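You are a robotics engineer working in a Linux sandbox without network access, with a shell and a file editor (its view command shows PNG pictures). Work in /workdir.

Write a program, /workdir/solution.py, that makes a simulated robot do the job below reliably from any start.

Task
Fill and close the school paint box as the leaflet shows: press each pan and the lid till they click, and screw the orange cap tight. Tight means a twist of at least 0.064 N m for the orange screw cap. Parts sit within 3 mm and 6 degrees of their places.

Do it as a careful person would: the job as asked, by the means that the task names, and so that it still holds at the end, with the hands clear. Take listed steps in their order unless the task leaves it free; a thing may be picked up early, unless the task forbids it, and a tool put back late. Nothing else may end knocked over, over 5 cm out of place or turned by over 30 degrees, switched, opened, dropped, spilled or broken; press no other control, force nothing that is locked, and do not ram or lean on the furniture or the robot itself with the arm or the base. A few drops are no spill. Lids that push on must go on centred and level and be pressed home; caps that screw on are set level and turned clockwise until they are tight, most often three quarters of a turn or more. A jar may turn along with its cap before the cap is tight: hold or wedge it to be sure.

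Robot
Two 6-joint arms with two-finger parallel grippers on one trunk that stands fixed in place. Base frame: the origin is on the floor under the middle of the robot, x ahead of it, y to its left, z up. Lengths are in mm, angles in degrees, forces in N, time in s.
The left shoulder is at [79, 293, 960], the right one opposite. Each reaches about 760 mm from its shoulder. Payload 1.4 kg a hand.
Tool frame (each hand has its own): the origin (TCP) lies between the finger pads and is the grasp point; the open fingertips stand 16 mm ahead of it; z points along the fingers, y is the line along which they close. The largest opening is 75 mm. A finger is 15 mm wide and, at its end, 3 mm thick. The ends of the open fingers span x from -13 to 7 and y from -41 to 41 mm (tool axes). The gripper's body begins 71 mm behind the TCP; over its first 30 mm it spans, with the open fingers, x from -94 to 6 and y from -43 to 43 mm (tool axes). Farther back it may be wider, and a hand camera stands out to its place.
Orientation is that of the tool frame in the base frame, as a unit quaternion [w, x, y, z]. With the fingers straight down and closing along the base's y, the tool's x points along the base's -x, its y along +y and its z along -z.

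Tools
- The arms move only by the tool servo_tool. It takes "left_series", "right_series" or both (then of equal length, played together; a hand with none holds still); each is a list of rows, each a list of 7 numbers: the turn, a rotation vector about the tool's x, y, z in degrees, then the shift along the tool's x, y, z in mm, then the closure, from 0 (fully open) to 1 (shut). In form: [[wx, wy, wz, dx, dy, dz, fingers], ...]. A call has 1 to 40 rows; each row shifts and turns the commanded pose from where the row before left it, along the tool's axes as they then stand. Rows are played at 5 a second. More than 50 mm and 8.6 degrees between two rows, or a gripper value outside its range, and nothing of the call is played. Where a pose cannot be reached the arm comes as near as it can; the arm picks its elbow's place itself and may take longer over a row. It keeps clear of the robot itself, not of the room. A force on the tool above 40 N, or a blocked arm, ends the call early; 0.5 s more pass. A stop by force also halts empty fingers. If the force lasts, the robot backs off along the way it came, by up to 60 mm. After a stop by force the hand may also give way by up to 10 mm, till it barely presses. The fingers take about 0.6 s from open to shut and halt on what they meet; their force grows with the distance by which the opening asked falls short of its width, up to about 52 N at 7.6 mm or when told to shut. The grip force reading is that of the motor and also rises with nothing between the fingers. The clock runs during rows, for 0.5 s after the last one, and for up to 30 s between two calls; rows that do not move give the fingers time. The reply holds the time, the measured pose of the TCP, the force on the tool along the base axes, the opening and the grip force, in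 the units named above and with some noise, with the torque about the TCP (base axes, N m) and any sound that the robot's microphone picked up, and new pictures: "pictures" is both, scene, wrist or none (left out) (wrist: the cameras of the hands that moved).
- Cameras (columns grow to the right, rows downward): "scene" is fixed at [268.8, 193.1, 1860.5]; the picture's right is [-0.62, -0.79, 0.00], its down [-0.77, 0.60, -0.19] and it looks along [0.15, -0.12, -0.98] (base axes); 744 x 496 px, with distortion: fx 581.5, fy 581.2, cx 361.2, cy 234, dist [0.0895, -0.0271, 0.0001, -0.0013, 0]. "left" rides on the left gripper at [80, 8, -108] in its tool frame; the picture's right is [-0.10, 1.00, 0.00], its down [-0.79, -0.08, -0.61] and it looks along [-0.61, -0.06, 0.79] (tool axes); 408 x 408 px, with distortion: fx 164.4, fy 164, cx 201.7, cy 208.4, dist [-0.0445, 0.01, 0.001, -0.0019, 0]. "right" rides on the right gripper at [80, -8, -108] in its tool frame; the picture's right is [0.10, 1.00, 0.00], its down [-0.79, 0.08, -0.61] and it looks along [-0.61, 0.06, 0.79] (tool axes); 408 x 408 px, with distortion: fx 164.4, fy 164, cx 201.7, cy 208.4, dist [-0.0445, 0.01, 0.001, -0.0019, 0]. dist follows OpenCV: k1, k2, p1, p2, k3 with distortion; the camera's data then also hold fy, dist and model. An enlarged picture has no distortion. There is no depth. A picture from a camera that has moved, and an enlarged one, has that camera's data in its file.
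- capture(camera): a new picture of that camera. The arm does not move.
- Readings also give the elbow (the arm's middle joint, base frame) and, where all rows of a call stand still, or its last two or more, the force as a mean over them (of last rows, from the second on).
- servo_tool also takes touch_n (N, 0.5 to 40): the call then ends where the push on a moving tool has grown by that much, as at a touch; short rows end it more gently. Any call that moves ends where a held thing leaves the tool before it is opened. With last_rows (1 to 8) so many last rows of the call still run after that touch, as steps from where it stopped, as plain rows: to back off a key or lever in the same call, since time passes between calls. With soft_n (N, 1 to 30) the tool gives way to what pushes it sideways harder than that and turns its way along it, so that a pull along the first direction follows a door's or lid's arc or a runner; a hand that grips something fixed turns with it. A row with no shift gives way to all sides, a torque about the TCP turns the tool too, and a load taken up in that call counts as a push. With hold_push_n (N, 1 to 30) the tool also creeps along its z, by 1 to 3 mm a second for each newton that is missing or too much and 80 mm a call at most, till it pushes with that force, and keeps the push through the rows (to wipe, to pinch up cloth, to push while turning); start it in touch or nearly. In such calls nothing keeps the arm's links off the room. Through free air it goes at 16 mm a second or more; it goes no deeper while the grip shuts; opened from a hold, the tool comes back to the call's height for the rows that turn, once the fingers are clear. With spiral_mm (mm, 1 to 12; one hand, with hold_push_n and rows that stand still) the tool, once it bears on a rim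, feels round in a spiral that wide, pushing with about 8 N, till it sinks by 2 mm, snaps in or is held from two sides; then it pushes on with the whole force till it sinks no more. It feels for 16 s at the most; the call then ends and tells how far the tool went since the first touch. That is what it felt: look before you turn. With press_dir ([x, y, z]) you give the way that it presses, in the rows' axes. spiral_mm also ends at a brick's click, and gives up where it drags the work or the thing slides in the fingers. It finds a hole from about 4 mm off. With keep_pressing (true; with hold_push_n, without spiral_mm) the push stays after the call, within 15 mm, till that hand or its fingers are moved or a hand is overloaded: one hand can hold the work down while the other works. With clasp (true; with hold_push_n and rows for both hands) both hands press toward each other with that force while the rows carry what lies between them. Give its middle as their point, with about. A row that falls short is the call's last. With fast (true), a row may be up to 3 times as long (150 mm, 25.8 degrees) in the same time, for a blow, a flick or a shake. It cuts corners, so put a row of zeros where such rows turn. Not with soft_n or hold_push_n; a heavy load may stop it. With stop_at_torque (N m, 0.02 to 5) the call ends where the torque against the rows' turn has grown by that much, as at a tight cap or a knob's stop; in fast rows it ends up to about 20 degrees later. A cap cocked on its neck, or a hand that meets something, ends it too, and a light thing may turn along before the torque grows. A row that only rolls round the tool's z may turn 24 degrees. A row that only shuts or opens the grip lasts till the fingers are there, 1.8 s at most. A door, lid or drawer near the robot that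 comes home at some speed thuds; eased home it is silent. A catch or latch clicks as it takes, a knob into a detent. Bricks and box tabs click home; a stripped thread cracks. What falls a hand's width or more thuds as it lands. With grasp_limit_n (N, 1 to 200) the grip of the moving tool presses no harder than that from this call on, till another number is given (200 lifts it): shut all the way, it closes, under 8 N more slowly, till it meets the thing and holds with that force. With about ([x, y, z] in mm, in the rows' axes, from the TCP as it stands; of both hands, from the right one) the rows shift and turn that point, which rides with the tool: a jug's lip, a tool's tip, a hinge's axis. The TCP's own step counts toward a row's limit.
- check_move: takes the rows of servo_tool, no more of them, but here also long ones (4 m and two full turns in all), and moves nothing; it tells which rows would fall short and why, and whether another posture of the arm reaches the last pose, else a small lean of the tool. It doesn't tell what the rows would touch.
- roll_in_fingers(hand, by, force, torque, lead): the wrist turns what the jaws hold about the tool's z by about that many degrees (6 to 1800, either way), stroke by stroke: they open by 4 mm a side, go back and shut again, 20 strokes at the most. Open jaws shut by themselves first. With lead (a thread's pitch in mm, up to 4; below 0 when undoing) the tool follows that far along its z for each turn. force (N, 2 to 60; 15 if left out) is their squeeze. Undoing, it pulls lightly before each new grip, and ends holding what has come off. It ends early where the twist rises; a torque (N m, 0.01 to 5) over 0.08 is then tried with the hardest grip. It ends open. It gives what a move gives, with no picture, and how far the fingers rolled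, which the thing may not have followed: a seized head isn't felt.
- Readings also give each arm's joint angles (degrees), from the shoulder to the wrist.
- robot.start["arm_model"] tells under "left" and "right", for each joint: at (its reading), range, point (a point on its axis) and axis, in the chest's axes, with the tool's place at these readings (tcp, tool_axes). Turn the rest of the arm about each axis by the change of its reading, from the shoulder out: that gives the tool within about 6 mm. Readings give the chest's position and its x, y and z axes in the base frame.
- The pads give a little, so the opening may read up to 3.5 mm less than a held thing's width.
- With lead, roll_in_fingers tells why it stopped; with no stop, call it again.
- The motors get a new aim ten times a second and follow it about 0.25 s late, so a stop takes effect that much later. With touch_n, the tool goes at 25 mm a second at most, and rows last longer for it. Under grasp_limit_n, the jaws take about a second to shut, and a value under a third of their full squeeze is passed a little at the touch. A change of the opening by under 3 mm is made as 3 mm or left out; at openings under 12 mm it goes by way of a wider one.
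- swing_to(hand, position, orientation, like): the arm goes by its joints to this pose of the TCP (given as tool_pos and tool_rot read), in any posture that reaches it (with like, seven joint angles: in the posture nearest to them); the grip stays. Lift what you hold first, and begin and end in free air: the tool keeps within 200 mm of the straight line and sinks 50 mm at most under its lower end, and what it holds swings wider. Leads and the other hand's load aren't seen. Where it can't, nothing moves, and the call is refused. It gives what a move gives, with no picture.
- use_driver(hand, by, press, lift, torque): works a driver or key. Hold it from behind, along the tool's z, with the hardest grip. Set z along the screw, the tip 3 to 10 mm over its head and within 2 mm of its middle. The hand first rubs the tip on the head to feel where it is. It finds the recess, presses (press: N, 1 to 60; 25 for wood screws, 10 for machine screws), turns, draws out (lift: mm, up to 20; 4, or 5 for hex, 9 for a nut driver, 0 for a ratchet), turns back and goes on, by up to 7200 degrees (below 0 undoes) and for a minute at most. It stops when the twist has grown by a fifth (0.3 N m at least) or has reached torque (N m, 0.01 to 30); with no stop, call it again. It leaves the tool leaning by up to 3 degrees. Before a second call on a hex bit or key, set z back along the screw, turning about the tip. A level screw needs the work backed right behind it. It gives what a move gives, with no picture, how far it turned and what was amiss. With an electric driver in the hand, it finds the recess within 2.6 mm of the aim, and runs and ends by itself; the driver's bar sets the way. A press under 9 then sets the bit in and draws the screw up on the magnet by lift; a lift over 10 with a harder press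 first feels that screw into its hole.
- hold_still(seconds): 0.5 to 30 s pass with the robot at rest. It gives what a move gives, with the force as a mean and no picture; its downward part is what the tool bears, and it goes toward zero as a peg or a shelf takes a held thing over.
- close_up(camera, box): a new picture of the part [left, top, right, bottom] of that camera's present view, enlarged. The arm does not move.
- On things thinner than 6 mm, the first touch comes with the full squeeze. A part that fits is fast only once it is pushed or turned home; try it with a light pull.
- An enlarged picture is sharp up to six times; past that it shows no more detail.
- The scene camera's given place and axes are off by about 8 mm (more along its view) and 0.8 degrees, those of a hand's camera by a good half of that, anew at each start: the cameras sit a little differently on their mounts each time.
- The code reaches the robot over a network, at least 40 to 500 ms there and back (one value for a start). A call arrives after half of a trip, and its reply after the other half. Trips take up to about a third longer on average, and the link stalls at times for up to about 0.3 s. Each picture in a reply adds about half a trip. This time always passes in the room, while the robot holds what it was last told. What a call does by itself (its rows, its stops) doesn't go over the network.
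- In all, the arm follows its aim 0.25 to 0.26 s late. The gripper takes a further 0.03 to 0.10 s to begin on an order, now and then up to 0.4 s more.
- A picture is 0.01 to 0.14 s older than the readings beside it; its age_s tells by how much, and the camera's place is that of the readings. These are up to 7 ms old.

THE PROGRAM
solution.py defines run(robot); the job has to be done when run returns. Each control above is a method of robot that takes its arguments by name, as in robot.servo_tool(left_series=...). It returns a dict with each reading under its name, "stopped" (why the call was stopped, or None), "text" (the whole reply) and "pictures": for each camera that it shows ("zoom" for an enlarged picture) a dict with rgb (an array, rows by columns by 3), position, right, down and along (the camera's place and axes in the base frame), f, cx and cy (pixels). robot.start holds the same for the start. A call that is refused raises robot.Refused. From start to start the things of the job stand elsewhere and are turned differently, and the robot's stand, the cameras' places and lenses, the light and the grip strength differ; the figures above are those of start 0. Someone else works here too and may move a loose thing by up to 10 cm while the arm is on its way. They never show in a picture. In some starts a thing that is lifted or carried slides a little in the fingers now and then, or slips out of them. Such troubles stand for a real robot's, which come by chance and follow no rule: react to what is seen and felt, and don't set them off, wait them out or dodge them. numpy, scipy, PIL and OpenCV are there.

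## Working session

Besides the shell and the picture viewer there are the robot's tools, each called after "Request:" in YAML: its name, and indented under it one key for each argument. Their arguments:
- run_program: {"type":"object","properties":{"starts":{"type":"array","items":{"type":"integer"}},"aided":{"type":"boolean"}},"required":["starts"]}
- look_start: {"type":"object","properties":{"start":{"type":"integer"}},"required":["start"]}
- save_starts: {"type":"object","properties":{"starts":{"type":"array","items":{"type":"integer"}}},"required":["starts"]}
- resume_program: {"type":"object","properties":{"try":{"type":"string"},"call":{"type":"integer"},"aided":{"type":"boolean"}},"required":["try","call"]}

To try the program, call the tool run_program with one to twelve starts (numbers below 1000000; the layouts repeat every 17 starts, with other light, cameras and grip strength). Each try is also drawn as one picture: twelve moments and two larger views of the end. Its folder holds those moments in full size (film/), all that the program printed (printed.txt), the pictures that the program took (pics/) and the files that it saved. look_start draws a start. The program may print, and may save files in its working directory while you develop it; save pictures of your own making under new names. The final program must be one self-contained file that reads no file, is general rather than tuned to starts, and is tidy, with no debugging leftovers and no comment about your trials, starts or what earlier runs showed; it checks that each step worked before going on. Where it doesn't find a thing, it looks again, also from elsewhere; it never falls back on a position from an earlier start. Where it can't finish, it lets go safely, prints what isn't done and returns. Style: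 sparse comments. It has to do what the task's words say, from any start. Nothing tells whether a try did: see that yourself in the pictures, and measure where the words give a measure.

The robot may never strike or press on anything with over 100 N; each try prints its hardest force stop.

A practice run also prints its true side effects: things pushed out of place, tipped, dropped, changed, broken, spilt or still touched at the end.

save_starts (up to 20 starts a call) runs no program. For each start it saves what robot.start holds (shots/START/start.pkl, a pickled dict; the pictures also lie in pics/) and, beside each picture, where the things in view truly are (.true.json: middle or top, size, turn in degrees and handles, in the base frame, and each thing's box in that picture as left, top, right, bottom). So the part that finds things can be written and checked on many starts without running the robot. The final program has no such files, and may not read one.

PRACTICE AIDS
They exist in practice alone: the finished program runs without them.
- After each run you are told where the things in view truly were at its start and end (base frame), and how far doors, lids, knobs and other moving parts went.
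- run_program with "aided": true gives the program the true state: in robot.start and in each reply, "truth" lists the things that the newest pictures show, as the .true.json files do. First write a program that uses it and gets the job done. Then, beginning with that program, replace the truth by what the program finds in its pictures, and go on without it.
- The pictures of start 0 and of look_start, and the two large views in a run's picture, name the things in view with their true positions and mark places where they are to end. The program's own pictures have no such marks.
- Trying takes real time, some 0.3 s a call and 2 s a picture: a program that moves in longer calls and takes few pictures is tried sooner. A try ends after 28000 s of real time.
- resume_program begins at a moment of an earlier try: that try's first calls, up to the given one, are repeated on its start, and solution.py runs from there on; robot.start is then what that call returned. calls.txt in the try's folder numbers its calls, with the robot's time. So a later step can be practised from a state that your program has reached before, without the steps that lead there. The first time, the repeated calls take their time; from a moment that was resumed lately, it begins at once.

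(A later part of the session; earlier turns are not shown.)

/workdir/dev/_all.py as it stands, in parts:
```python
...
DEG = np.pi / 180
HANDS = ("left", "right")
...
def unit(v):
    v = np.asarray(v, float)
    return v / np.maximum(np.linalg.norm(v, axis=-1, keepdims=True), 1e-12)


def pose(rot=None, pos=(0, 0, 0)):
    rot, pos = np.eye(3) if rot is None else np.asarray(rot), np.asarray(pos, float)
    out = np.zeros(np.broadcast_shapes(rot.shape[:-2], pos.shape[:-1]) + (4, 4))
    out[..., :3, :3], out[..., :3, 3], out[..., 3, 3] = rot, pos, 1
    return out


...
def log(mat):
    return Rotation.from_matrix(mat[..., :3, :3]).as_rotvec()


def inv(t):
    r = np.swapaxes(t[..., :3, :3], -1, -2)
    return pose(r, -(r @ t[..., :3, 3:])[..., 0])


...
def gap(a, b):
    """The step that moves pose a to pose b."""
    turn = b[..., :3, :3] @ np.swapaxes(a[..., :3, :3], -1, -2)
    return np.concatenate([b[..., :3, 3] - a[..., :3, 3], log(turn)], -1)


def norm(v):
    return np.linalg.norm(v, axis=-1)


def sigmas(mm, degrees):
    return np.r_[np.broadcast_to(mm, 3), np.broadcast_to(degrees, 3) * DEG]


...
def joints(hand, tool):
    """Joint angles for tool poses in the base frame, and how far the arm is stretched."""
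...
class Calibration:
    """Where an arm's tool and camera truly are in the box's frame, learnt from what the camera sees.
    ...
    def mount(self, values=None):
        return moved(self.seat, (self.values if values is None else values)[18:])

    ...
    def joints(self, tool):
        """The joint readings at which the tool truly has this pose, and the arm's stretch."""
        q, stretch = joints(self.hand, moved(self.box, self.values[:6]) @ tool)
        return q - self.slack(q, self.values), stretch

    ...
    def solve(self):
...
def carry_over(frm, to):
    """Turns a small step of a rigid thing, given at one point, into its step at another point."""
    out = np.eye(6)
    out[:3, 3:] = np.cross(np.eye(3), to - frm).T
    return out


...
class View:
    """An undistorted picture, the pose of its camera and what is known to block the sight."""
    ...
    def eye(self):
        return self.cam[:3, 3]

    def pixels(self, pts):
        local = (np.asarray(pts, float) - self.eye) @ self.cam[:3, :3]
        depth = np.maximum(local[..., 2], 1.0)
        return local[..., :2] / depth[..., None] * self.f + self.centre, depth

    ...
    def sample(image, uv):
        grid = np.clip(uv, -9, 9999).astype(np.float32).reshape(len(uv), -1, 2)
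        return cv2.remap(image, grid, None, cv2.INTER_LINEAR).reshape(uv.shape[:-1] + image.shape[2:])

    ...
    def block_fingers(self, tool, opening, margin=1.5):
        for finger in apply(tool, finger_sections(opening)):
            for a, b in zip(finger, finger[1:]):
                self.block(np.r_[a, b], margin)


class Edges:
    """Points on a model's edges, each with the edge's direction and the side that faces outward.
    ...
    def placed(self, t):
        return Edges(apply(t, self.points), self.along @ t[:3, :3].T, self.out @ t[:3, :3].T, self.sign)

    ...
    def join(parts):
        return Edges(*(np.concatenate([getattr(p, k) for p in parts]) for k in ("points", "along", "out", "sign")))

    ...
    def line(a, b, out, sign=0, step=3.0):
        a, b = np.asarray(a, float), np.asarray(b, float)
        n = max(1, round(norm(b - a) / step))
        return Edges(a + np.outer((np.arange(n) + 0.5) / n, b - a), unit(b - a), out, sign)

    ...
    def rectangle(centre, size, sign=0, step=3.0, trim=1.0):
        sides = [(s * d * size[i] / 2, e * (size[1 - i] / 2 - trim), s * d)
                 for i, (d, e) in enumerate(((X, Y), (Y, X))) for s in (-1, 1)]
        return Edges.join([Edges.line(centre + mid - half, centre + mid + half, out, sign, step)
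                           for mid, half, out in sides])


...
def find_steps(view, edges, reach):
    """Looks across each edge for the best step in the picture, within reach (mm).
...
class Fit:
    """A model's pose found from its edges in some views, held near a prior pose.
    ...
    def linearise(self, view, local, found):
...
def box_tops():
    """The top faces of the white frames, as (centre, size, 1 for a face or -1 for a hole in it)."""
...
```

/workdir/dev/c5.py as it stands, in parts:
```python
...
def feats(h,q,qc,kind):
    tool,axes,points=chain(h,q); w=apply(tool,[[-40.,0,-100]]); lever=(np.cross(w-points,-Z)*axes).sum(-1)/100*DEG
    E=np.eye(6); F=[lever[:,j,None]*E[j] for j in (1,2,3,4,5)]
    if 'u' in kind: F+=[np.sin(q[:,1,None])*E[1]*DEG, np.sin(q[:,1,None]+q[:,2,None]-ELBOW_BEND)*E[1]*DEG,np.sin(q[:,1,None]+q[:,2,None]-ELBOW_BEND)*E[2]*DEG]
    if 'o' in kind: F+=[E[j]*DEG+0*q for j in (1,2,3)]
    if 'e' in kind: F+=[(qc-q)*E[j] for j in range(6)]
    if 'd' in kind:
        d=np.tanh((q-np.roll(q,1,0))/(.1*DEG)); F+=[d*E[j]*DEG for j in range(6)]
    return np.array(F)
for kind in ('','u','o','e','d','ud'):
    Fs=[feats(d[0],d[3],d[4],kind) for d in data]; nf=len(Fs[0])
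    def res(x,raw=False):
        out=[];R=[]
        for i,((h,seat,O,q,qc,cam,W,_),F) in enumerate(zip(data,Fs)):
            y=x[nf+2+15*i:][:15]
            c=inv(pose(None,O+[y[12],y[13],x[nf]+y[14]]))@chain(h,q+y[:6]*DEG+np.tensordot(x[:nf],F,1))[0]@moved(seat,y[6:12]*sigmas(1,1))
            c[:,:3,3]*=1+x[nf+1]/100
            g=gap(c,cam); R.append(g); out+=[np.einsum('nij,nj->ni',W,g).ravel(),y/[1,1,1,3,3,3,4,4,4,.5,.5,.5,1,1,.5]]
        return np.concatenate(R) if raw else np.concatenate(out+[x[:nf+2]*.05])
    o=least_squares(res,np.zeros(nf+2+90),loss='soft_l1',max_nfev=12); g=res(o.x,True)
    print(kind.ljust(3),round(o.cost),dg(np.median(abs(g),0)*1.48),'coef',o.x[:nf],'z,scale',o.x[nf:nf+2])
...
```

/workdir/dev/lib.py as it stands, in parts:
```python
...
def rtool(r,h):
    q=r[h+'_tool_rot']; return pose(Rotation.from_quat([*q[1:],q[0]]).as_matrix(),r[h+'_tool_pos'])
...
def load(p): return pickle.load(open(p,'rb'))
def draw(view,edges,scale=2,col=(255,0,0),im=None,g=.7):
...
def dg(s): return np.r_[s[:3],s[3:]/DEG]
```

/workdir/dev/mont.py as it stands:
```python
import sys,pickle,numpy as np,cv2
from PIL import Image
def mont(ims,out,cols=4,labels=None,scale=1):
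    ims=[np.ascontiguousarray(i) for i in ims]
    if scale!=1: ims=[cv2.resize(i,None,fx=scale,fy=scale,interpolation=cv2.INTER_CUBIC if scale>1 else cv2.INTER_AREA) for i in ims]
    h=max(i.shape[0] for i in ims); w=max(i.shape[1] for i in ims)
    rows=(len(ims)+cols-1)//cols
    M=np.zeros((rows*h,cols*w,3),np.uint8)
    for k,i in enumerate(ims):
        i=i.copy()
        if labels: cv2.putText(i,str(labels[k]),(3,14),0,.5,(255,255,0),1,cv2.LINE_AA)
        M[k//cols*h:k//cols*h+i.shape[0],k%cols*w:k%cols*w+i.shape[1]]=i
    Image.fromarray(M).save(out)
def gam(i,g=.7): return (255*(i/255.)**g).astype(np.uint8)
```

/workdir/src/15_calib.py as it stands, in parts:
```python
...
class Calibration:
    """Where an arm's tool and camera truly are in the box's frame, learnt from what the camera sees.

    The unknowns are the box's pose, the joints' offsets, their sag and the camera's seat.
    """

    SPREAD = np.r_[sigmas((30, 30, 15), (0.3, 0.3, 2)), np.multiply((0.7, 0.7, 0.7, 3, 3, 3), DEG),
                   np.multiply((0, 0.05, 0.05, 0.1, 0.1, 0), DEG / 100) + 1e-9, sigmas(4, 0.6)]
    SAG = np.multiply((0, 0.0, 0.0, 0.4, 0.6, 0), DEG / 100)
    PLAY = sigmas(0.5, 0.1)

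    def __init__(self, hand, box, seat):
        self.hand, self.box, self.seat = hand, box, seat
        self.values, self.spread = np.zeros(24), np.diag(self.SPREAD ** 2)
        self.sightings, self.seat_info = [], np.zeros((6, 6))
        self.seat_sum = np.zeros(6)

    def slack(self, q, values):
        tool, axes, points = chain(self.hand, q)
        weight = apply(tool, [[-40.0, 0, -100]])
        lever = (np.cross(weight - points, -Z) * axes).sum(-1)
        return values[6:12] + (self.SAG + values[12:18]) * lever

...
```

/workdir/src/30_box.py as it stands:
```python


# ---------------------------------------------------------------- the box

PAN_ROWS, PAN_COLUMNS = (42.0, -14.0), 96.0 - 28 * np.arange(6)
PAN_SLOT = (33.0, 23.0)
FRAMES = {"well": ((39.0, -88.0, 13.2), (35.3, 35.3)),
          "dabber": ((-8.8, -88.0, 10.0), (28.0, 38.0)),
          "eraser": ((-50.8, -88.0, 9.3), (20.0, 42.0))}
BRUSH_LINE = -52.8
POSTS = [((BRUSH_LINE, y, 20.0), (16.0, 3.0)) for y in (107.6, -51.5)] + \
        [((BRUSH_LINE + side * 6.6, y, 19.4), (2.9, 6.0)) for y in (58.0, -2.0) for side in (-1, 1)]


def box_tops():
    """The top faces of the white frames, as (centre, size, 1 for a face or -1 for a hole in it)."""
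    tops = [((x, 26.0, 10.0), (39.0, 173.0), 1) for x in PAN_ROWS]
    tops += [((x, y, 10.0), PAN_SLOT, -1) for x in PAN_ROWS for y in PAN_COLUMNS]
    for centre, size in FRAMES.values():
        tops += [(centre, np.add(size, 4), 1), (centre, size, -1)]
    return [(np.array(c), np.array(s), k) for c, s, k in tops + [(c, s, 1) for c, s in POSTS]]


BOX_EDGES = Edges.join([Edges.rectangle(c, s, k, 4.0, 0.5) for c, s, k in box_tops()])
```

```bash
cd /workdir; python - <<'E'
s=open('dev/c5.py').read()
s=s.replace("o=least_squares(res,np.zeros(nf+2+90),loss='soft_l1',max_nfev=12); g=res(o.x,True)","""x=np.zeros(nf+2+90)
    for it in range(5):
        r=res(x); J=np.array([(res(x+1e-4*e)-r)/1e-4 for e in np.eye(len(x))]).T; w=1/(1+(r/3)**2) if it>1 else 1+0*r
        x=x-np.linalg.solve(J.T*w@J,J.T@(w*r))
    class o: pass
    o.x=x; o.cost=(4.5*np.log(1+(res(x)/3)**2)).sum(); g=res(o.x,True)""").replace("('','u','o','e','d','ud')","('','u','o','ue','ud')")
open('dev/c5.py','w').write(s)
E
python dev/c5.py
```

```text
    1241 [0.46 0.62 0.46 0.12 0.08 0.14] coef [ 0.16 -0.1   0.54  0.64 -4.64] z,scale [-2.59 -0.4 ]
u   1231 [0.44 0.62 0.47 0.12 0.08 0.14] coef [ 0.4  -0.55  0.82  0.55 -3.83 -0.65 -0.8   1.4 ] z,scale [-2.37 -0.4 ]
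o   1238 [0.46 0.61 0.46 0.12 0.08 0.14] coef [ 0.17 -0.13  0.56  0.64 -4.82 -0.8   0.73 -0.16] z,scale [-2.32 -0.4 ]
ue  1022 [0.4  0.44 0.49 0.11 0.07 0.1 ] coef [ 0.41 -0.55  0.81  0.56 18.89 -0.66 -0.73  1.4  -0.45 -0.03  0.    0.04 -0.03  0.06] z,scale [-1.85 -0.37]
ud  913 [0.36 0.36 0.44 0.11 0.08 0.1 ] coef [ 0.38 -0.5   0.79  0.51  7.04 -0.61 -0.53  1.21 -0.09 -0.02 -0.   -0.   -0.02 -0.01] z,scale [-1.54 -0.26]
[[ -0.18  -1.05   1.15   0.27   0.85  -0.87  -1.87   3.83   2.39   0.05   0.07  -0.15  -4.92   0.36  -0.02]
 [  0.29  -0.83   0.52  -1.89  -1.59  -2.5    3.91   3.07  -6.34  -0.14  -0.25  -0.17   6.72  -3.21  -0.11]
 [  0.47  -0.72   0.61   1.66  -1.9    4.08  -3.83   4.62   1.58  -0.35   0.12  -0.05  -9.02  -1.43   0.05]
 [  0.05  -0.76  -0.26  -5.22  -0.44  -1.46   4.36   2.19  -9.76  -0.07   0.12  -0.12  23.57  -1.78  -1.9 ]
 [  0.37  -0.81   0.86   0.55  -0.57  -2.05   0.96   1.29  -0.56   0.1   -0.02  -0.1   -5.52  -1.89   0.12]
 [ -0.33  -0.7    0.49   2.17   0.45   0.55  -0.45  -4.17  -0.66  -0.49  -0.36   0.14 -10.67   0.65   1.2 ]]
```

```bash
cd /workdir; sed -i 's/.5,.5,.5,1,1,.5\]/.5,.5,.5,20,20,20]/; s/for j in (1,2,3,4,5)\]/for j in (1,2,3,4)]/; s/for kind in (.*):/for kind in ("d","ud","od"):/; s/if kind==.ud.:/if kind=="d":/' dev/c5.py; python dev/c5.py
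```

```text
d   843 [0.36 0.36 0.45 0.11 0.08 0.1 ] coef [ 0.17 -0.1   0.52  0.61 -0.09 -0.02 -0.   -0.   -0.02 -0.01] z,scale [-1.59 -0.26]
[[ -0.17  -1.     1.14   0.43   0.85  -0.86  -1.77   3.84   2.9    0.06   0.06  -0.15  -4.81   0.33  -0.09]
 [  0.23  -0.78   0.6   -1.84  -1.59  -2.54   3.97   3.05  -5.83  -0.16  -0.26  -0.17   7.14  -3.52  -0.65]
 [  0.47  -0.63   0.55   1.84  -1.91   4.08  -3.73   4.64   2.04  -0.36   0.11  -0.05  -8.97  -1.55  -0.14]
 [  0.04  -0.6   -0.15  -5.26  -0.44  -1.47   4.72   2.1   -8.8   -0.07   0.1   -0.12  23.79  -1.89  -3.79]
 [  0.35  -0.75   0.78   0.78  -0.57  -2.07   1.04   1.29  -0.09   0.09  -0.03  -0.1   -5.54  -2.16   0.26]
 [ -0.36  -0.73   0.31   2.57   0.44   0.52  -0.56  -4.2   -0.63  -0.5   -0.37   0.14 -10.49   0.47   2.82]]
ud  832 [0.35 0.37 0.43 0.11 0.08 0.1 ] coef [ 0.4  -0.54  0.83  0.51 -0.62 -0.63  1.34 -0.09 -0.02 -0.   -0.   -0.02 -0.01] z,scale [-1.28 -0.24]
od  840 [0.35 0.35 0.44 0.11 0.08 0.1 ] coef [ 0.18 -0.13  0.54  0.61 -0.83  0.62 -0.04 -0.09 -0.02 -0.   -0.   -0.02 -0.01] z,scale [-1.37 -0.25]
```

```bash
cd /workdir; python - <<'E'
s=open('src/15_calib.py').read()
s=s.replace('''sigmas((30, 30, 15), (0.3, 0.3, 2)), np.multiply((0.7, 0.7, 0.7, 3, 3, 3), DEG),''','''sigmas((30, 30, 15), (0.1, 0.1, 2)), np.multiply((0.4, 0.5, 0.5, 3, 3, 3), DEG),''')
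s=s.replace('''    SAG = np.multiply((0, 0.0, 0.0, 0.4, 0.6, 0), DEG / 100)
''','''    DROOP = np.multiply((0, -0.75, 0.5, 0, 0, 0), DEG)
    SAG = np.multiply((0, 0.17, -0.1, 0.52, 0.61, 0), DEG / 100)
''').replace("return values[6:12] +","return self.DROOP + values[6:12] +")
open('src/15_calib.py','w').write(s)
E
python dev/c4.py | grep box; cat > dev/c6.py <<'E'
from lib import *
D=load('/tmp/calib.pkl')
import matplotlib; matplotlib.use('Agg'); import matplotlib.pyplot as plt
E
python dev/c6.py
```

```text
    box [-5.89  1.66 -3.29 -0.04  0.26  0.22] dq [-0.01 -0.32  0.71  0.5   0.74 -0.86] sag [ 0.    0.2  -0.08  0.53  0.63  0.  ] mount [-1.82  3.8   4.15  0.06  0.06 -0.22] [0.25 1.21 0.53 0.04 0.04 0.56]
    box [ 7.63 -5.68 -2.33  0.06  0.17 -0.32] dq [ 0.03 -0.04  0.11 -1.65 -1.48 -2.34] sag [ 0.    0.16 -0.11  0.51  0.66 -0.  ] mount [ 3.99  2.82 -5.11 -0.13 -0.24 -0.24] [0.26 1.26 0.55 0.05 0.05 0.56]
    box [-13.77  -5.16  -2.72  -0.16   0.26  -0.5 ] dq [ 0.04 -0.12  0.38  1.87 -2.04  4.04] sag [ 0.    0.17 -0.1   0.51  0.62  0.  ] mount [-3.8   4.54  3.56 -0.25  0.19 -0.07] [0.31 1.19 0.58 0.05 0.04 0.56]
    box [22.33 -2.07 -4.62  0.04  0.12  0.08] dq [ 0.02 -0.27 -0.45 -5.11 -0.36 -1.48] sag [ 0.    0.21 -0.11  0.52  0.6  -0.  ] mount [ 4.28  2.16 -8.38 -0.06  0.11 -0.18] [0.29 1.26 0.59 0.05 0.04 0.56]
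    box [-9.88 -4.68 -2.37 -0.16  0.37 -0.32] dq [ 0.03 -0.35  0.56  0.86 -0.8  -2.13] sag [ 0.    0.2  -0.08  0.52  0.6   0.  ] mount [ 0.78  1.14  1.04  0.08  0.03 -0.14] [0.28 1.23 0.57 0.04 0.04 0.56]
    box [-14.04   3.27   0.12   0.18   0.29   0.24] dq [-0.03 -0.11  0.25  2.42  0.67  0.61] sag [ 0.    0.17 -0.11  0.49  0.62 -0.  ] mount [-1.16 -3.88 -0.13 -0.5  -0.29  0.22] [0.26 1.21 0.49 0.04 0.04 0.56]Traceback (most recent call last):
  File "/workdir/dev/c6.py", line 3, in <module>
    import matplotlib; matplotlib.use('Agg'); import matplotlib.pyplot as plt
    ^^^^^^^^^^^^^^^^^
ModuleNotFoundError: No module named 'matplotlib'
```

```bash
cd /workdir; cat > dev/c6.py <<'E'
from lib import *
D=load('/tmp/calib.pkl')
views=[]
for k,(vals,seat,O,rec,_) in D.items():
    cal=Calibration(k[1],pose(None,O),seat); cal.values=vals
    for r in rec:
        if r['tag']!='box': continue
        v=View(r['pic'],r['cam']); v.block_fingers(v.cam@inv(cal.mount()),75,3); views.append(v)
tops=box_tops(); n=len(tops)
par=np.array([[*c,*s] for c,s,k in tops])
def build(par):
    Es=[Edges.rectangle(p[:3],p[3:],t[2],4.,.5) for p,t in zip(par,tops)]
    E=Edges.join(Es); E.sign=E.sign; idx=np.concatenate([[i]*len(e) for i,e in enumerate(Es)]); return E,idx
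for it in range(3):
    E,idx=build(par); H=np.zeros((5*n+1,5*n+1)); b=np.zeros(5*n+1); key={tuple(p.round(4)):i for p,i in zip(E.points,idx)}; rr=[]
    for v in views:
        f=Fit(lambda v,T:E,[v],np.eye(4),sigmas(5,2),(1,1)); v.cam=inv(f.pose)@v.cam
        fd=find_steps(v,E,1.); e=fd[0]; f.pose=np.eye(4); miss,sl,noise=f.linearise(v,e.points,fd)
        ii=np.array([key[tuple(p.round(4))] for p in e.points]); w=fd[3]**2/(fd[3]**2+25)/(1+(miss/.25)**2)**2/noise**2; rr.append(miss)
        A=np.zeros((len(e),5*n+1)); R=np.arange(len(e))
        for j in range(3): A[R,5*ii+j]=sl[:,j]
        for j in range(2): A[R,5*ii+3+j]=sl[:,j]*e.out[:,j]/2
        A[:,-1]=e.sign*v.pixels(e.points)[1]/v.f
        K=np.linalg.solve(sl.T*w@sl+1e-6*np.eye(6),sl.T*w@A); A=A-sl@K
        H+=A.T*w@A; b+=A.T@(w*miss)
    x=np.linalg.solve(H+np.eye(len(b))*20,b); par+=x[:-1].reshape(n,5); print(it,'bias px',x[-1],np.median(abs(np.concatenate(rr))))
print(par)
E
python dev/c6.py
```

```text
0 bias px 0.19842200876674096 0.12507269088031467
1 bias px 0.18518755974040202 0.16106705513116204
2 bias px 0.183262356973659 0.1738415311288328
[[ 42.07  25.99  10.14  38.82 172.57]
 [-13.92  25.98  10.07  38.72 172.63]
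 [ 42.08  95.94  10.07  33.25  23.34]
 [ 42.07  67.96  10.09  33.27  23.32]
 [ 42.07  39.98  10.09  33.28  23.33]
 [ 42.06  12.    10.1   33.3   23.34]
 [ 42.06 -15.97  10.11  33.32  23.33]
 [ 42.06 -43.95  10.11  33.31  23.32]
 [-13.91  95.95  10.04  33.22  23.28]
 [-13.92  67.96  10.05  33.23  23.26]
 [-13.93  39.98  10.06  33.25  23.29]
 [-13.92  12.    10.07  33.26  23.27]
 [-13.92 -15.98  10.07  33.27  23.26]
 [-13.92 -43.96  10.08  33.27  23.26]
 [ 39.07 -87.95  13.28  39.4   39.29]
 [ 39.05 -87.94  13.23  35.47  35.51]
 [ -8.93 -87.94  10.21  31.9   41.89]
 [ -8.91 -87.94  10.17  28.08  38.09]
 [-50.91 -87.94   9.21  23.87  45.86]
 [-50.87 -87.94   9.13  20.09  42.09]
 [-52.91 107.45  19.99  15.77   2.71]
 [-52.96 -51.47  20.08  15.76   2.75]
 [-59.42  57.96  19.06   2.73   5.65]
 [-46.4   57.95  19.01   2.72   5.7 ]
 [-59.45  -2.01  19.09   2.72   5.61]
 [-46.38  -2.03  19.01   2.7    5.72]]
```

```bash
cd /workdir; python - <<'E'
s=open('src/30_box.py').read()
s=s.replace('((39.0, -88.0, 13.2), (35.3, 35.3))','((39.0, -88.0, 13.1), (35.2, 35.2))').replace('((-8.8, -88.0, 10.0)','((-9.0, -88.0, 10.0)').replace('((-50.8, -88.0, 9.3)','((-51.0, -88.0, 9.0)')
s=s.replace('BRUSH_LINE = -52.8','BRUSH_LINE = -53.0').replace('(107.6, -51.5)','(107.5, -51.5)').replace('side * 6.6, y, 19.4), (2.9, 6.0)','side * 6.5, y, 19.0), (3.0, 6.0)')
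open('src/30_box.py','w').write(s)
E
python dev/c4.py | grep box; cat > dev/c7.py <<'E'
from lib import *
D=load('/tmp/calib.pkl')
S=12; ims=[]
gx,gz=np.meshgrid(np.arange(15,-50,-1/S),np.arange(22,-28,-1/S))
for k in [(16,'right'),(13,'left'),(9,'left')]:
    vals,seat,O,rec,pic=D[k]
    cal=Calibration(k[1],pose(None,O),seat); cal.values=vals
    v=View(pic,cal.mount()); 
    for s in (-1,1):
        im=v.sample(v.rgb,v.pixels(np.stack([gx,0*gx+s*37.5,gz],-1))[0]); im=gam(im.clip(0,255),.45)
        for x in range(-50,15,10): cv2.line(im,((15-x)*S,0),((15-x)*S,999),(255,0,0) if x==0 else (255,255,0),1)
        for z in range(-20,22,10): cv2.line(im,(0,(22-z)*S),(999,(22-z)*S),(255,0,0) if z==0 else (255,255,0),1)
        ims.append(im)
mont(ims,'pics/a.png',2,scale=.8)
E
python dev/c7.py
```

```text
    box [-5.73  1.66 -3.15 -0.06  0.3   0.26] dq [-0.01 -0.29  0.67  0.53  0.76 -0.87] sag [ 0.    0.19 -0.08  0.54  0.62  0.  ] mount [-1.73  3.85  4.21  0.08  0.04 -0.23] [0.25 1.21 0.53 0.04 0.04 0.56]
    box [ 7.87 -5.63 -1.65  0.09  0.22 -0.25] dq [ 0.03 -0.14  0.16 -1.68 -1.51 -2.36] sag [ 0.    0.16 -0.11  0.5   0.66 -0.  ] mount [ 4.07  2.88 -5.16 -0.13 -0.26 -0.25] [0.26 1.26 0.55 0.05 0.05 0.56]
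    box [-13.66  -4.96  -2.49  -0.18   0.29  -0.5 ] dq [ 0.04 -0.13  0.35  1.91 -2.01  4.04] sag [ 0.    0.17 -0.1   0.51  0.62  0.  ] mount [-3.58  4.66  3.65 -0.24  0.13 -0.08] [0.31 1.19 0.58 0.05 0.04 0.56]
    box [22.49 -1.89 -3.97  0.07  0.15  0.17] dq [ 0.01 -0.41 -0.34 -5.2  -0.35 -1.52] sag [ 0.    0.22 -0.11  0.5   0.61 -0.  ] mount [ 4.29  2.32 -8.46 -0.04  0.1  -0.19] [0.29 1.26 0.59 0.05 0.04 0.56]
    box [-9.74 -4.55 -2.01 -0.18  0.39 -0.33] dq [ 0.03 -0.35  0.51  0.91 -0.78 -2.12] sag [ 0.    0.2  -0.08  0.53  0.6   0.  ] mount [ 0.95  1.28  1.09  0.11 -0.03 -0.14] [0.28 1.23 0.57 0.04 0.04 0.56]
    box [-13.86   3.32   0.81   0.2    0.33   0.3 ] dq [-0.03 -0.25  0.33  2.38  0.66  0.61] sag [ 0.    0.17 -0.11  0.47  0.62 -0.  ] mount [-1.15 -3.81 -0.18 -0.49 -0.29  0.21] [0.26 1.21 0.48 0.04 0.04 0.56]
```

View /workdir/pics/a.png

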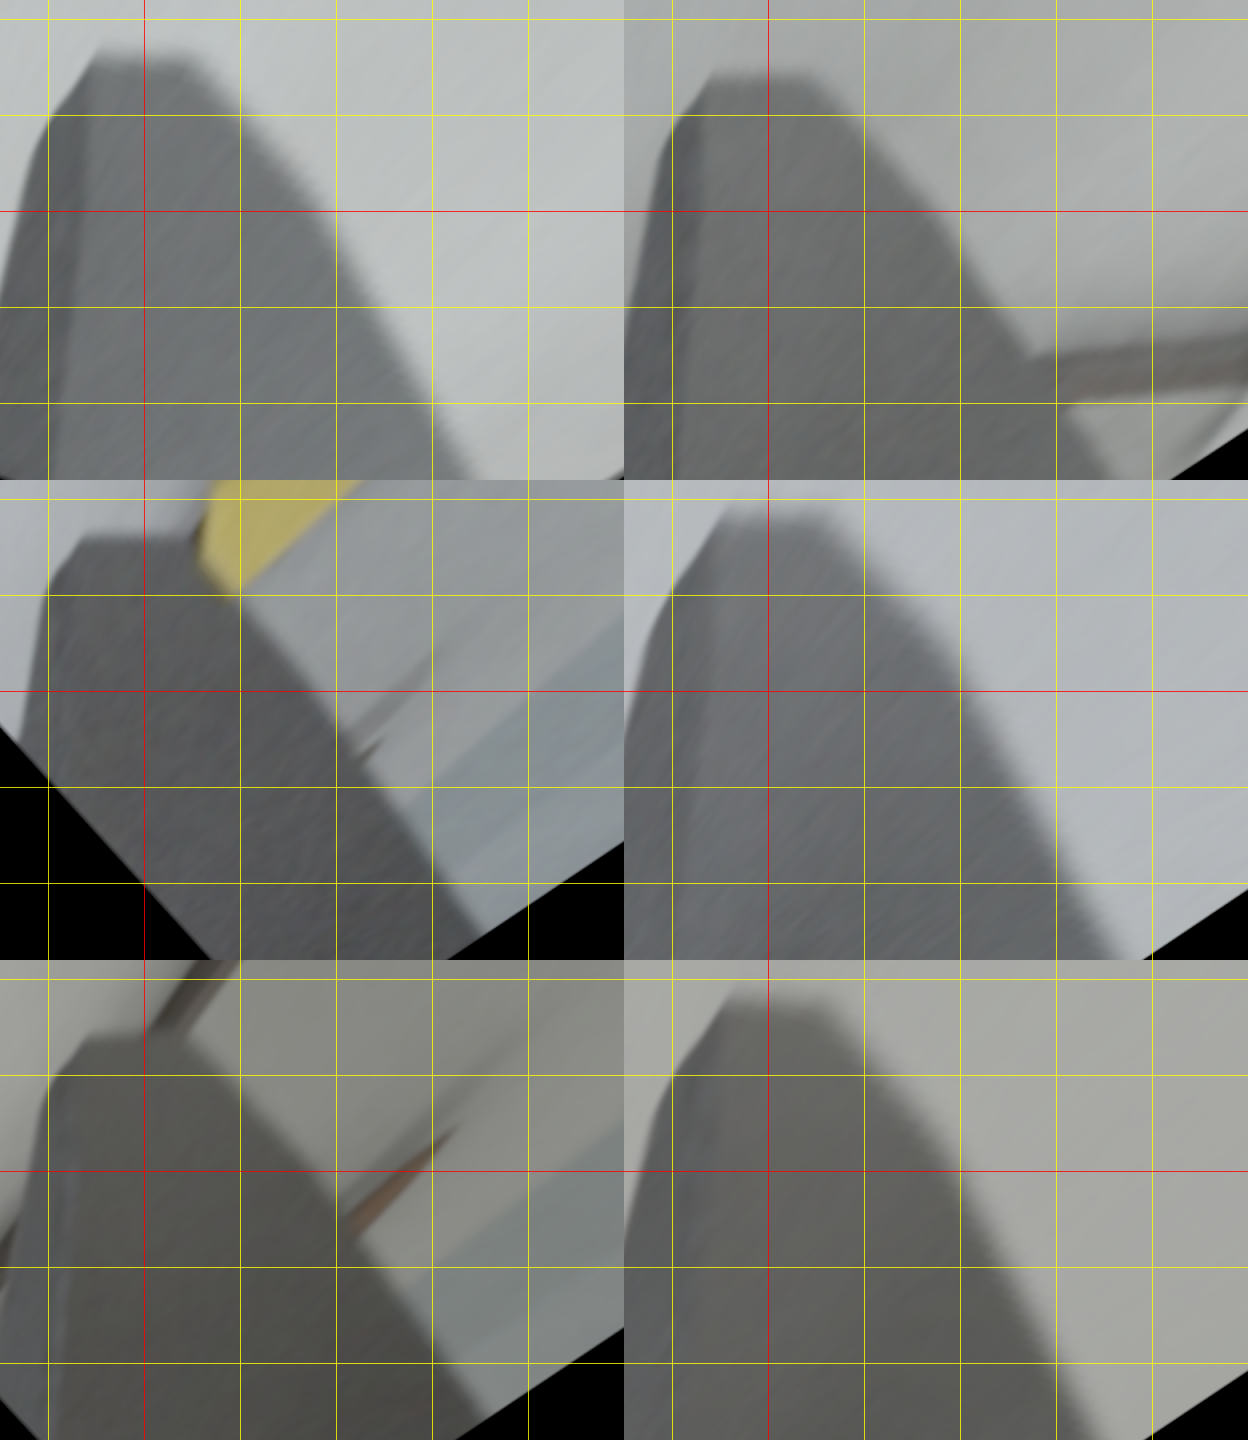

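```bash
cd /workdir; cat > dev/c8.py <<'E'
from lib import *
D=load('/tmp/calib.pkl')
def outline(p,w):
    back=[(p[0],0,16),(p[1],0,9),(p[2],0,2),(p[3],0,-8),(p[4],0,-22)]
    front=[(5,p[5],16),(5.5,p[6],9),(6,p[7],2),(6.6,p[8],-6),(7.4,p[9],-16)]
    out=[]
    for s in (-1,1):
        m=lambda a:np.array([a[0],s*(w/2+a[1]),a[2]])
        L=lambda a,b,o,n:Edges(m(a)+np.outer((np.arange(n)+.5)/n,m(b)-m(a)),unit(m(b)-m(a)),np.array(o,float),-1)
        out+=[L(a,b,(-1,0,1),4) for a,b in zip(back,back[1:])]+[L(a,b,(0,s,0),6) for a,b in zip(front,front[1:])]
        out+=[L((4,0,16),(-4,0,16),Z,5),L((5,.5,16),(5,1.5,16),Z,3)]
    return Edges.join(out)
p=np.array([-5,-11.3,-17,-23,-31,1.5,3.5,4.5,5.5,7])
V=[]
for k,(vals,seat,O,rec,pic) in D.items():
    cal=Calibration(k[1],pose(None,O),seat); cal.values=vals
    V.append((View(pic,cal.mount()),cal.mount()))
for it in range(6):
    E=outline(p,75); dE=np.array([(outline(p+1e-3*e,75).points-E.points)/1e-3 for e in np.eye(len(p))]); H=np.eye(len(p))*.3; b=np.zeros(len(p)); ims=[]
    for v,m0 in V:
        v.cam=m0; A=carry_over(m0[:3,3],np.zeros(3)); S=A@np.diag(sigmas((.4,1.5,.7),(.1,.1,.4))**2)@A.T
        f=Fit(lambda v,T:E,[v],np.eye(4),S,(2,1,.7) if it<3 else (1,.5,.5))
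        fd=find_steps(v,E.placed(f.pose),1 if it<3 else .5); keep=np.array([np.argmin(norm(E.placed(f.pose).points-x)) for x in fd[0].points])
        miss,sl,noise=f.linearise(v,E.points[keep],fd); w=1/(1+(miss/.3)**2)/noise**2/8
        A=np.einsum('pnk,nk->np',dE[:,keep],sl[:,:3]); Hs=sl.T*w@sl+np.linalg.inv(S); C=sl.T*w@A
        H+=A.T*w@A-C.T@np.linalg.solve(Hs,C); b+=A.T@(w*miss)
        if it==5: print(dg(gap(m0,inv(f.pose)@m0)),round(f.share,2),np.median(abs(miss)).round(3))
        ims.append(draw(v,E.placed(f.pose),1.3,g=.5))
    p=p+np.linalg.solve(H,b); print(p)
mont(ims,'pics/a.png',3)
E
python dev/c8.py
```

```text
[ -4.4  -10.81 -16.92 -23.36 -31.45   2.94   4.31   4.98   5.96   7.42]
[ -4.49 -11.03 -17.22 -23.73 -31.84   3.31   4.26   5.02   5.97   7.54]
[ -4.44 -11.08 -17.23 -23.81 -32.09   3.35   4.27   5.05   6.     7.59]
[ -4.34 -11.05 -17.14 -23.81 -32.11   3.39   4.29   5.09   6.03   7.64]
[ -4.31 -11.07 -17.13 -23.84 -32.14   3.4    4.29   5.09   6.03   7.65]
[-0.15  0.07 -0.09 -0.01 -0.02 -0.04] 0.83 0.067
[-0.15 -0.16  0.2   0.01 -0.01 -0.04] 0.89 0.059
[-0.2   0.23 -0.71 -0.01 -0.04  0.  ] 0.8 0.096
[-0.26 -0.01 -0.31 -0.01 -0.04  0.17] 0.86 0.059
[-0.03  0.38 -0.19 -0.01 -0.01  0.05] 0.77 0.066
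[-0.06 -0.12  0.43  0.01  0.01 -0.07] 0.87 0.083
[ -4.29 -11.07 -17.13 -23.84 -32.18   3.4    4.3    5.1    6.04   7.66]
```

View /workdir/pics/a.png

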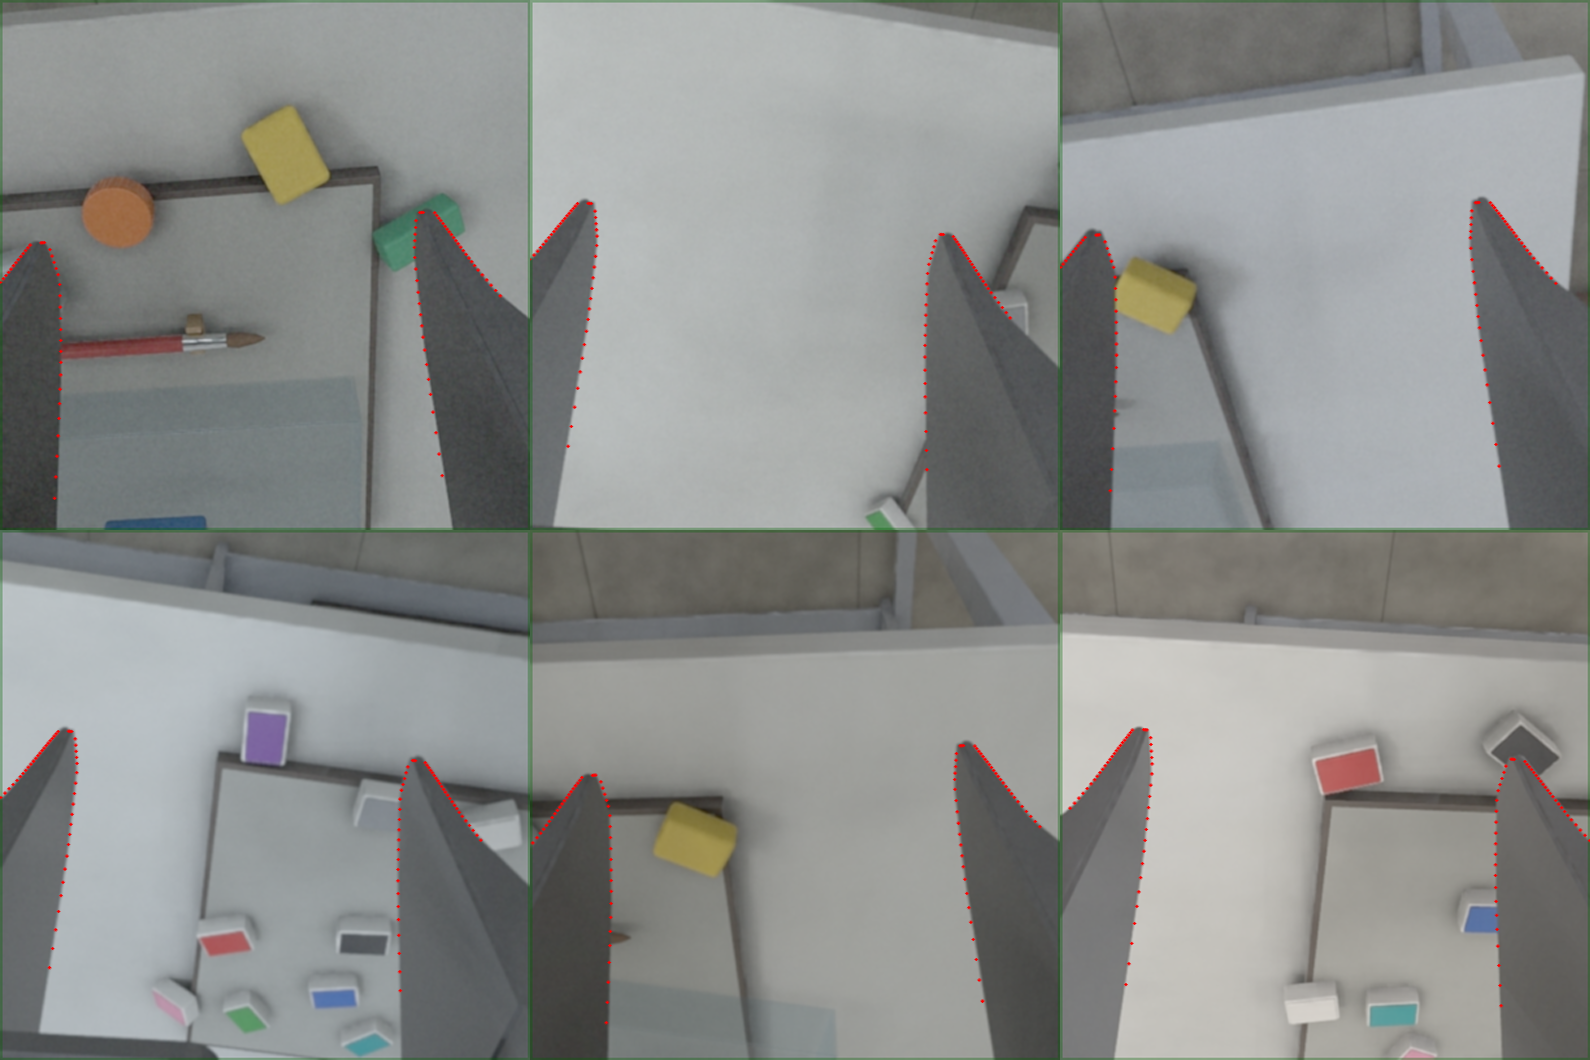

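```bash
cd /workdir; cat > dev/c9.py <<'E'
from lib import *
for st in (16,13,9):
  L=load(f'runs/007_start{st}/log.pkl')
  for h in HANDS:
    G=[l for l in L[:-1] if l['h']==h][1:]
    q=np.array([joints(h,rtool(l['r'],h))[0] for l in G])/DEG; qc=np.array([joints(h,pose(l['cmd'][1],l['cmd'][0]))[0] for l in G])/DEG
    d=qc-np.roll(qc,1,0); e=qc-q; big=np.array([l['tag']=='box' for l in G])
    out=[]
    for j in range(6):
        k=big&(abs(d[:,j])>3); k[0]=0; A=np.c_[np.sign(d[k,j]),np.ones(k.sum())]; x=np.linalg.lstsq(A,e[k,j],rcond=None)[0]
        out.append('%5.2f %5.2f ±%.2f'%(*x,(e[k,j]-A@x).std()))
    print(st,h[0],' | '.join(out))
    if st==16 and h=='left':
        for i in range(5,23): print(G[i]['tag'][0],d[i].round(2),e[i].round(2),(q[i]-q[i-1]).round(2))
E
python dev/c9.py
```

```text
16 l  0.09 -0.08 ±0.13 |  0.11  0.06 ±0.31 |  0.08  0.09 ±0.46 |  0.10 -0.24 ±0.37 |  0.12  0.12 ±0.14 |  0.22  0.05 ±0.17
b [  6.42  -2.22   4.42 -16.75 -26.68  53.42] [ 0.11  0.19  0.26 -0.57 -0.21 -0.02] [  6.15  -2.36   4.44 -16.57 -26.46  53.66]
n [-0.13  0.59 -1.71  1.05  0.04 -0.14] [ 0.1   0.09  0.56 -0.81 -0.18 -0.22] [-0.12  0.7  -2.    1.29  0.01  0.05]
n [-0.31 -0.64  1.76 -1.27  0.08 -0.33] [-0.09 -0.51  0.99 -1.23 -0.1  -0.29] [-0.12 -0.03  1.32 -0.84 -0.   -0.26]
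n [ 0.25 -0.18  0.79 -0.49 -0.07  0.27] [ 0.03 -0.59  1.06 -1.12 -0.15  0.02] [ 0.13 -0.1   0.73 -0.6  -0.01 -0.03]
n [-0.25 -0.67  1.72 -1.17  0.07 -0.27] [-0.07 -0.51  0.66 -0.98 -0.13 -0.2 ] [-0.15 -0.75  2.11 -1.31  0.04 -0.05]
n [-0.08 -0.72  1.61 -0.93  0.02 -0.08] [-0.07 -0.74  0.95 -1.07 -0.13 -0.3 ] [-0.08 -0.49  1.32 -0.84  0.03  0.02]
b [   7.04    1.05   -2.88   17.02   29.28 -129.47] [ 0.06  0.07  0.03 -0.07  0.08 -0.23] [   6.92    0.24   -1.96   16.02   29.08 -129.54]
b [  6.25 -13.59  14.85  -9.7  -24.7  138.58] [-0.06  0.03 -0.3   0.09 -0.06  0.1 ] [  6.36 -13.55  15.17  -9.86 -24.56 138.25]
b [ -14.48   -0.66    5.52    2.22   15.24 -174.52] [-0.03 -0.56  0.32  0.03 -0.12  0.05] [ -14.52   -0.08    4.9     2.28   15.3  -174.47]
b [  3.21  -2.72  -0.51  -2.46 -15.96 178.35] [-0.1  -0.58  0.25 -0.1  -0.06  0.29] [  3.28  -2.7   -0.43  -2.33 -16.02 178.11]
b [  -1.21   10.11  -13.73   17.91   18.54 -103.72] [-0.04  0.13  0.14 -0.35  0.25 -0.31] [  -1.27    9.41  -13.63   18.16   18.23 -103.12]
b [  6.02   8.88 -12.74   2.53   1.64   6.25] [ 0.03 -0.02  0.46 -0.44  0.23  0.23] [  5.95   9.02 -13.06   2.61   1.65   5.72]
n [ 0.29 -0.39  0.45 -0.04  0.03  0.29] [ 0.   -0.55  0.76 -0.67  0.29  0.3 ] [ 0.32  0.14  0.14  0.19 -0.03  0.22]
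n [-0.01  1.04 -1.9   0.86 -0.   -0.01] [-0.02  0.3  -0.02 -0.28  0.23  0.29] [ 0.01  0.18 -1.12  0.47  0.06 -0.  ]
n [ 0.37  0.09  0.49 -0.56  0.03  0.37] [-0.13  0.17  0.37 -0.56  0.22  0.18] [ 0.48  0.22  0.09 -0.29  0.04  0.48]
n [ 0.38 -0.3   1.36 -1.04  0.03  0.38] [-0.03 -0.13  0.18 -0.52  0.28  0.27] [ 0.27  0.01  1.54 -1.07 -0.03  0.29]
n [-0.    0.65 -1.73  1.09 -0.   -0.  ] [-0.01  0.28 -0.14 -0.14  0.23  0.3 ] [-0.02  0.24 -1.41  0.7   0.05 -0.03]
b [-16.86 -20.82  29.61 -11.12  11.31 -81.35] [-0.16 -0.62  0.67 -0.53  0.2  -0.08] [-16.71 -19.92  28.79 -10.73  11.34 -80.98]
16 r  0.06  0.06 ±0.13 |  0.24  0.09 ±0.33 |  0.11 -0.29 ±0.46 |  0.05  0.28 ±0.40 |  0.16  0.13 ±0.16 |  0.10  0.01 ±0.22
13 l  0.10 -0.15 ±0.10 |  0.29 -0.01 ±0.26 |  0.21 -0.11 ±0.35 |  0.13  0.12 ±0.32 |  0.12  0.26 ±0.18 |  0.18 -0.11 ±0.16
13 r  0.08 -0.04 ±0.10 |  0.22  0.28 ±0.26 |  0.01 -0.56 ±0.43 | -0.15  0.59 ±0.27 |  0.13 -0.06 ±0.15 |  0.15 -0.07 ±0.19
9 l  0.10 -0.08 ±0.10 |  0.35 -0.05 ±0.25 |  0.28 -0.18 ±0.33 |  0.07  0.10 ±0.36 |  0.19  0.19 ±0.18 |  0.22 -0.02 ±0.18
9 r  0.07 -0.02 ±0.10 |  0.26  0.15 ±0.33 |  0.20 -0.29 ±0.44 |  0.10  0.13 ±0.34 |  0.14  0.11 ±0.18 |  0.14 -0.05 ±0.16
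```

```bash
cd /workdir; cut -c1-260 runs/006_start15/printed.txt | tail -n 42; sed -n 1,200p dev/e4.py | tail -n 22
```

```text
    [13.6, 41.1, 0.0, 90.4, 48.3, 89.5, 13.7]
l n 1 cmd [420. 200. 762.] err [ 1.8  0.2 39.9] [-0.6 -0.3  0. ] F [1.4, 0.2, 18.8] [0.06, 0.16, -0.04] w 0.0 37.9  t 47.5 
    [13.6, 40.9, 0.0, 90.6, 48.1, 89.5, 13.7]
l n 1 cmd [420. 200. 775.] err [ 1.8  0.3 27.4] [-0.6 -0.3  0. ] F [0.7, -0.3, 13.8] [0.02, 0.08, 0.0] w 0.0 38.5  t 48.7 
    [13.6, 40.8, 0.0, 90.5, 48.2, 89.5, 13.7]
l n 5 cmd [420. 200. 880.] err [-0.1  0.1 -1.1] [-0.1  0.5  0.1] F [5.1, -0.6, 0.9] [0.0, 0.1, -0.06] w 0.0 38.5  t 50.3 
l n 3 cmd [420. 200. 800.] err [ 0.8 -0.4  3.8] [-0.1 -0.   0.1] F [-1.4, 0.9, 5.3] [-0.05, 0.05, -0.02] w 0.0 38.4  t 51.9 
l n 1 cmd [420. 200. 780.] err [ 1.   0.5 22.5] [ 0.1 -0.3  0.1] F [-8.3, 2.4, 20.8] [0.01, 0.22, 0.03] w 0.0 38.7  t 53.0 
    [17.6, 20.4, 0.0, 127.1, 3.4, 99.0, 15.4]
l n 1 cmd [420. 200. 772.] err [ 1.1  0.4 30. ] [ 0.3 -0.4  0.2] F [-12.0, 2.4, 27.4] [-0.01, 0.23, 0.02] w 0.0 38.5  t 54.3 
    [17.8, 20.5, 0.0, 127.1, 3.2, 99.3, 15.4]
l n 1 cmd [420. 200. 768.] err [ 0.4  0.6 32.5] [ 0.4 -0.3  0.1] F [-14.2, 3.2, 29.9] [0.03, 0.21, 0.02] w 0.0 38.7  t 55.5 
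    [17.8, 20.8, 0.0, 127.2, 3.0, 99.3, 15.4]
l n 1 cmd [420. 200. 765.] err [-0.1  0.8 33.4] [ 0.6 -0.1  0.1] F [-14.4, 2.7, 31.3] [0.01, 0.2, 0.01] w 0.0 39.1  t 56.8 
    [17.8, 21.1, 0.0, 127.3, 2.8, 99.3, 15.4]
l n 1 cmd [420. 200. 762.] err [ 0.1  1.  36.1] [ 0.6 -0.3  0. ] F [-15.1, 2.8, 33.2] [0.02, 0.18, 0.05] w 0.0 39.0  t 58.1 
    [17.8, 21.2, 0.0, 127.3, 2.7, 99.3, 15.2]
l n 1 cmd [420. 200. 759.] err [-0.5  1.5 45.6] [ 1.  -0.  -0.1] F [0.1, 0.5, 3.0] [0.06, 0.08, -0.01] w 0.0 0.0 stopped in row 2 (left hand): the force on the tool passed its limit at 42 N (the readings are from after the stop); the commanded pose is now the 
    [17.9, 20.1, 0.0, 126.7, 4.6, 99.6, 15.1]
time: 59.1
left_tool_pos: [419.5, 201.5, 804.6]
left_tool_rot: [0.259, 0.003, 0.966, 0.008]
left_wrist_force: [0.1, 0.5, 3.0]
left_moment: [0.06, 0.08, -0.01]
left_gripper_width: 0.0
left_gripper_force: 0.0
left_joint angles: [17.9, 20.1, 0.0, 126.7, 4.6, 99.6, 15.1]
left_elbow: [166.0, 265.9, 1207.8]
right_tool_pos: [249.3, -479.8, 930.2]
right_tool_rot: [-0.002, 0.001, 1.0, -0.003]
right_wrist_force: [0.3, -0.3, -0.6]
right_moment: [0.0, -0.04, -0.04]
right_gripper_width: 75.0
right_gripper_force: 0.1
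right_joint angles: [-37.4, 6.0, 0.0, 109.7, 64.3, 90.4, -37.3]
right_elbow: [98.0, -329.2, 1223.0]
left joints allow a turn about the tool's z of: [140.0, -100.0]
chest position: [0.1, -0.0, 959.9]
chest axes: [[1.0, 0.0, 0.0], [0.0, 1.0, 0.0], [0.0, 0.0, 1.0]]
stops so far: 1, the hardest at 42 N
stopped in row 2 (left hand): the force on the tool passed its limit at 42 N (the readings are from after the stop); the commanded pose is now the measured one
l n 1 cmd [420. 200. 789.] err [-1.1  1.4 35.9] [ 1.1  0.2 -0.1] F [-1.4, 1.1, -1.6] [0.01, -0.07, -0.04] w 0.0 0.0  t 59.9 ['stops so far: 1, the hardest at 42 N']
def run(robot):
    b=Bot(robot)
    b.go('right',[250,-480,930],ori(0,0),quiet=True)
    P=np.array([400,330,900.])
    for yaw,g in ((0,0),(0,1),(90,0),(90,.65),(90,1),(45,.65),(-45,.65),(-80,.65)):
        b.go('left',P,ori(yaw+12,0),g=g,pad=3)
        scene_at(b,P+[0,0,60],110,f'{yaw} {g}')
        scene_at(b,P+[0,0,5],35,f'{yaw} {g}')
        b.zoom('left',204,230,70,tag='own')
    for tilt in (0,30):
        P=np.array([420,200,800.]); R=ori(0,tilt)
        b.go('left',P+[0,0,80],R,g=1)
        b.go('left',P,R,pad=2)
        for z in (780,772,768,765,762,759,756,753,750,747,744,741,738,750,762,775):
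            r=b.go('left',[420,200,z],R,pad=2)
            print('   ',r['left_joint angles'])
            b.zoom('left',140,204,110,tag=f'press{tilt} {z}')
            if r['stopped']: 
                print(r['text']); b.go('left',b.cmd['left'][0]+[0,0,30]); b.cmd['left']=pose(b.r,'left'); break
    b.save()
```

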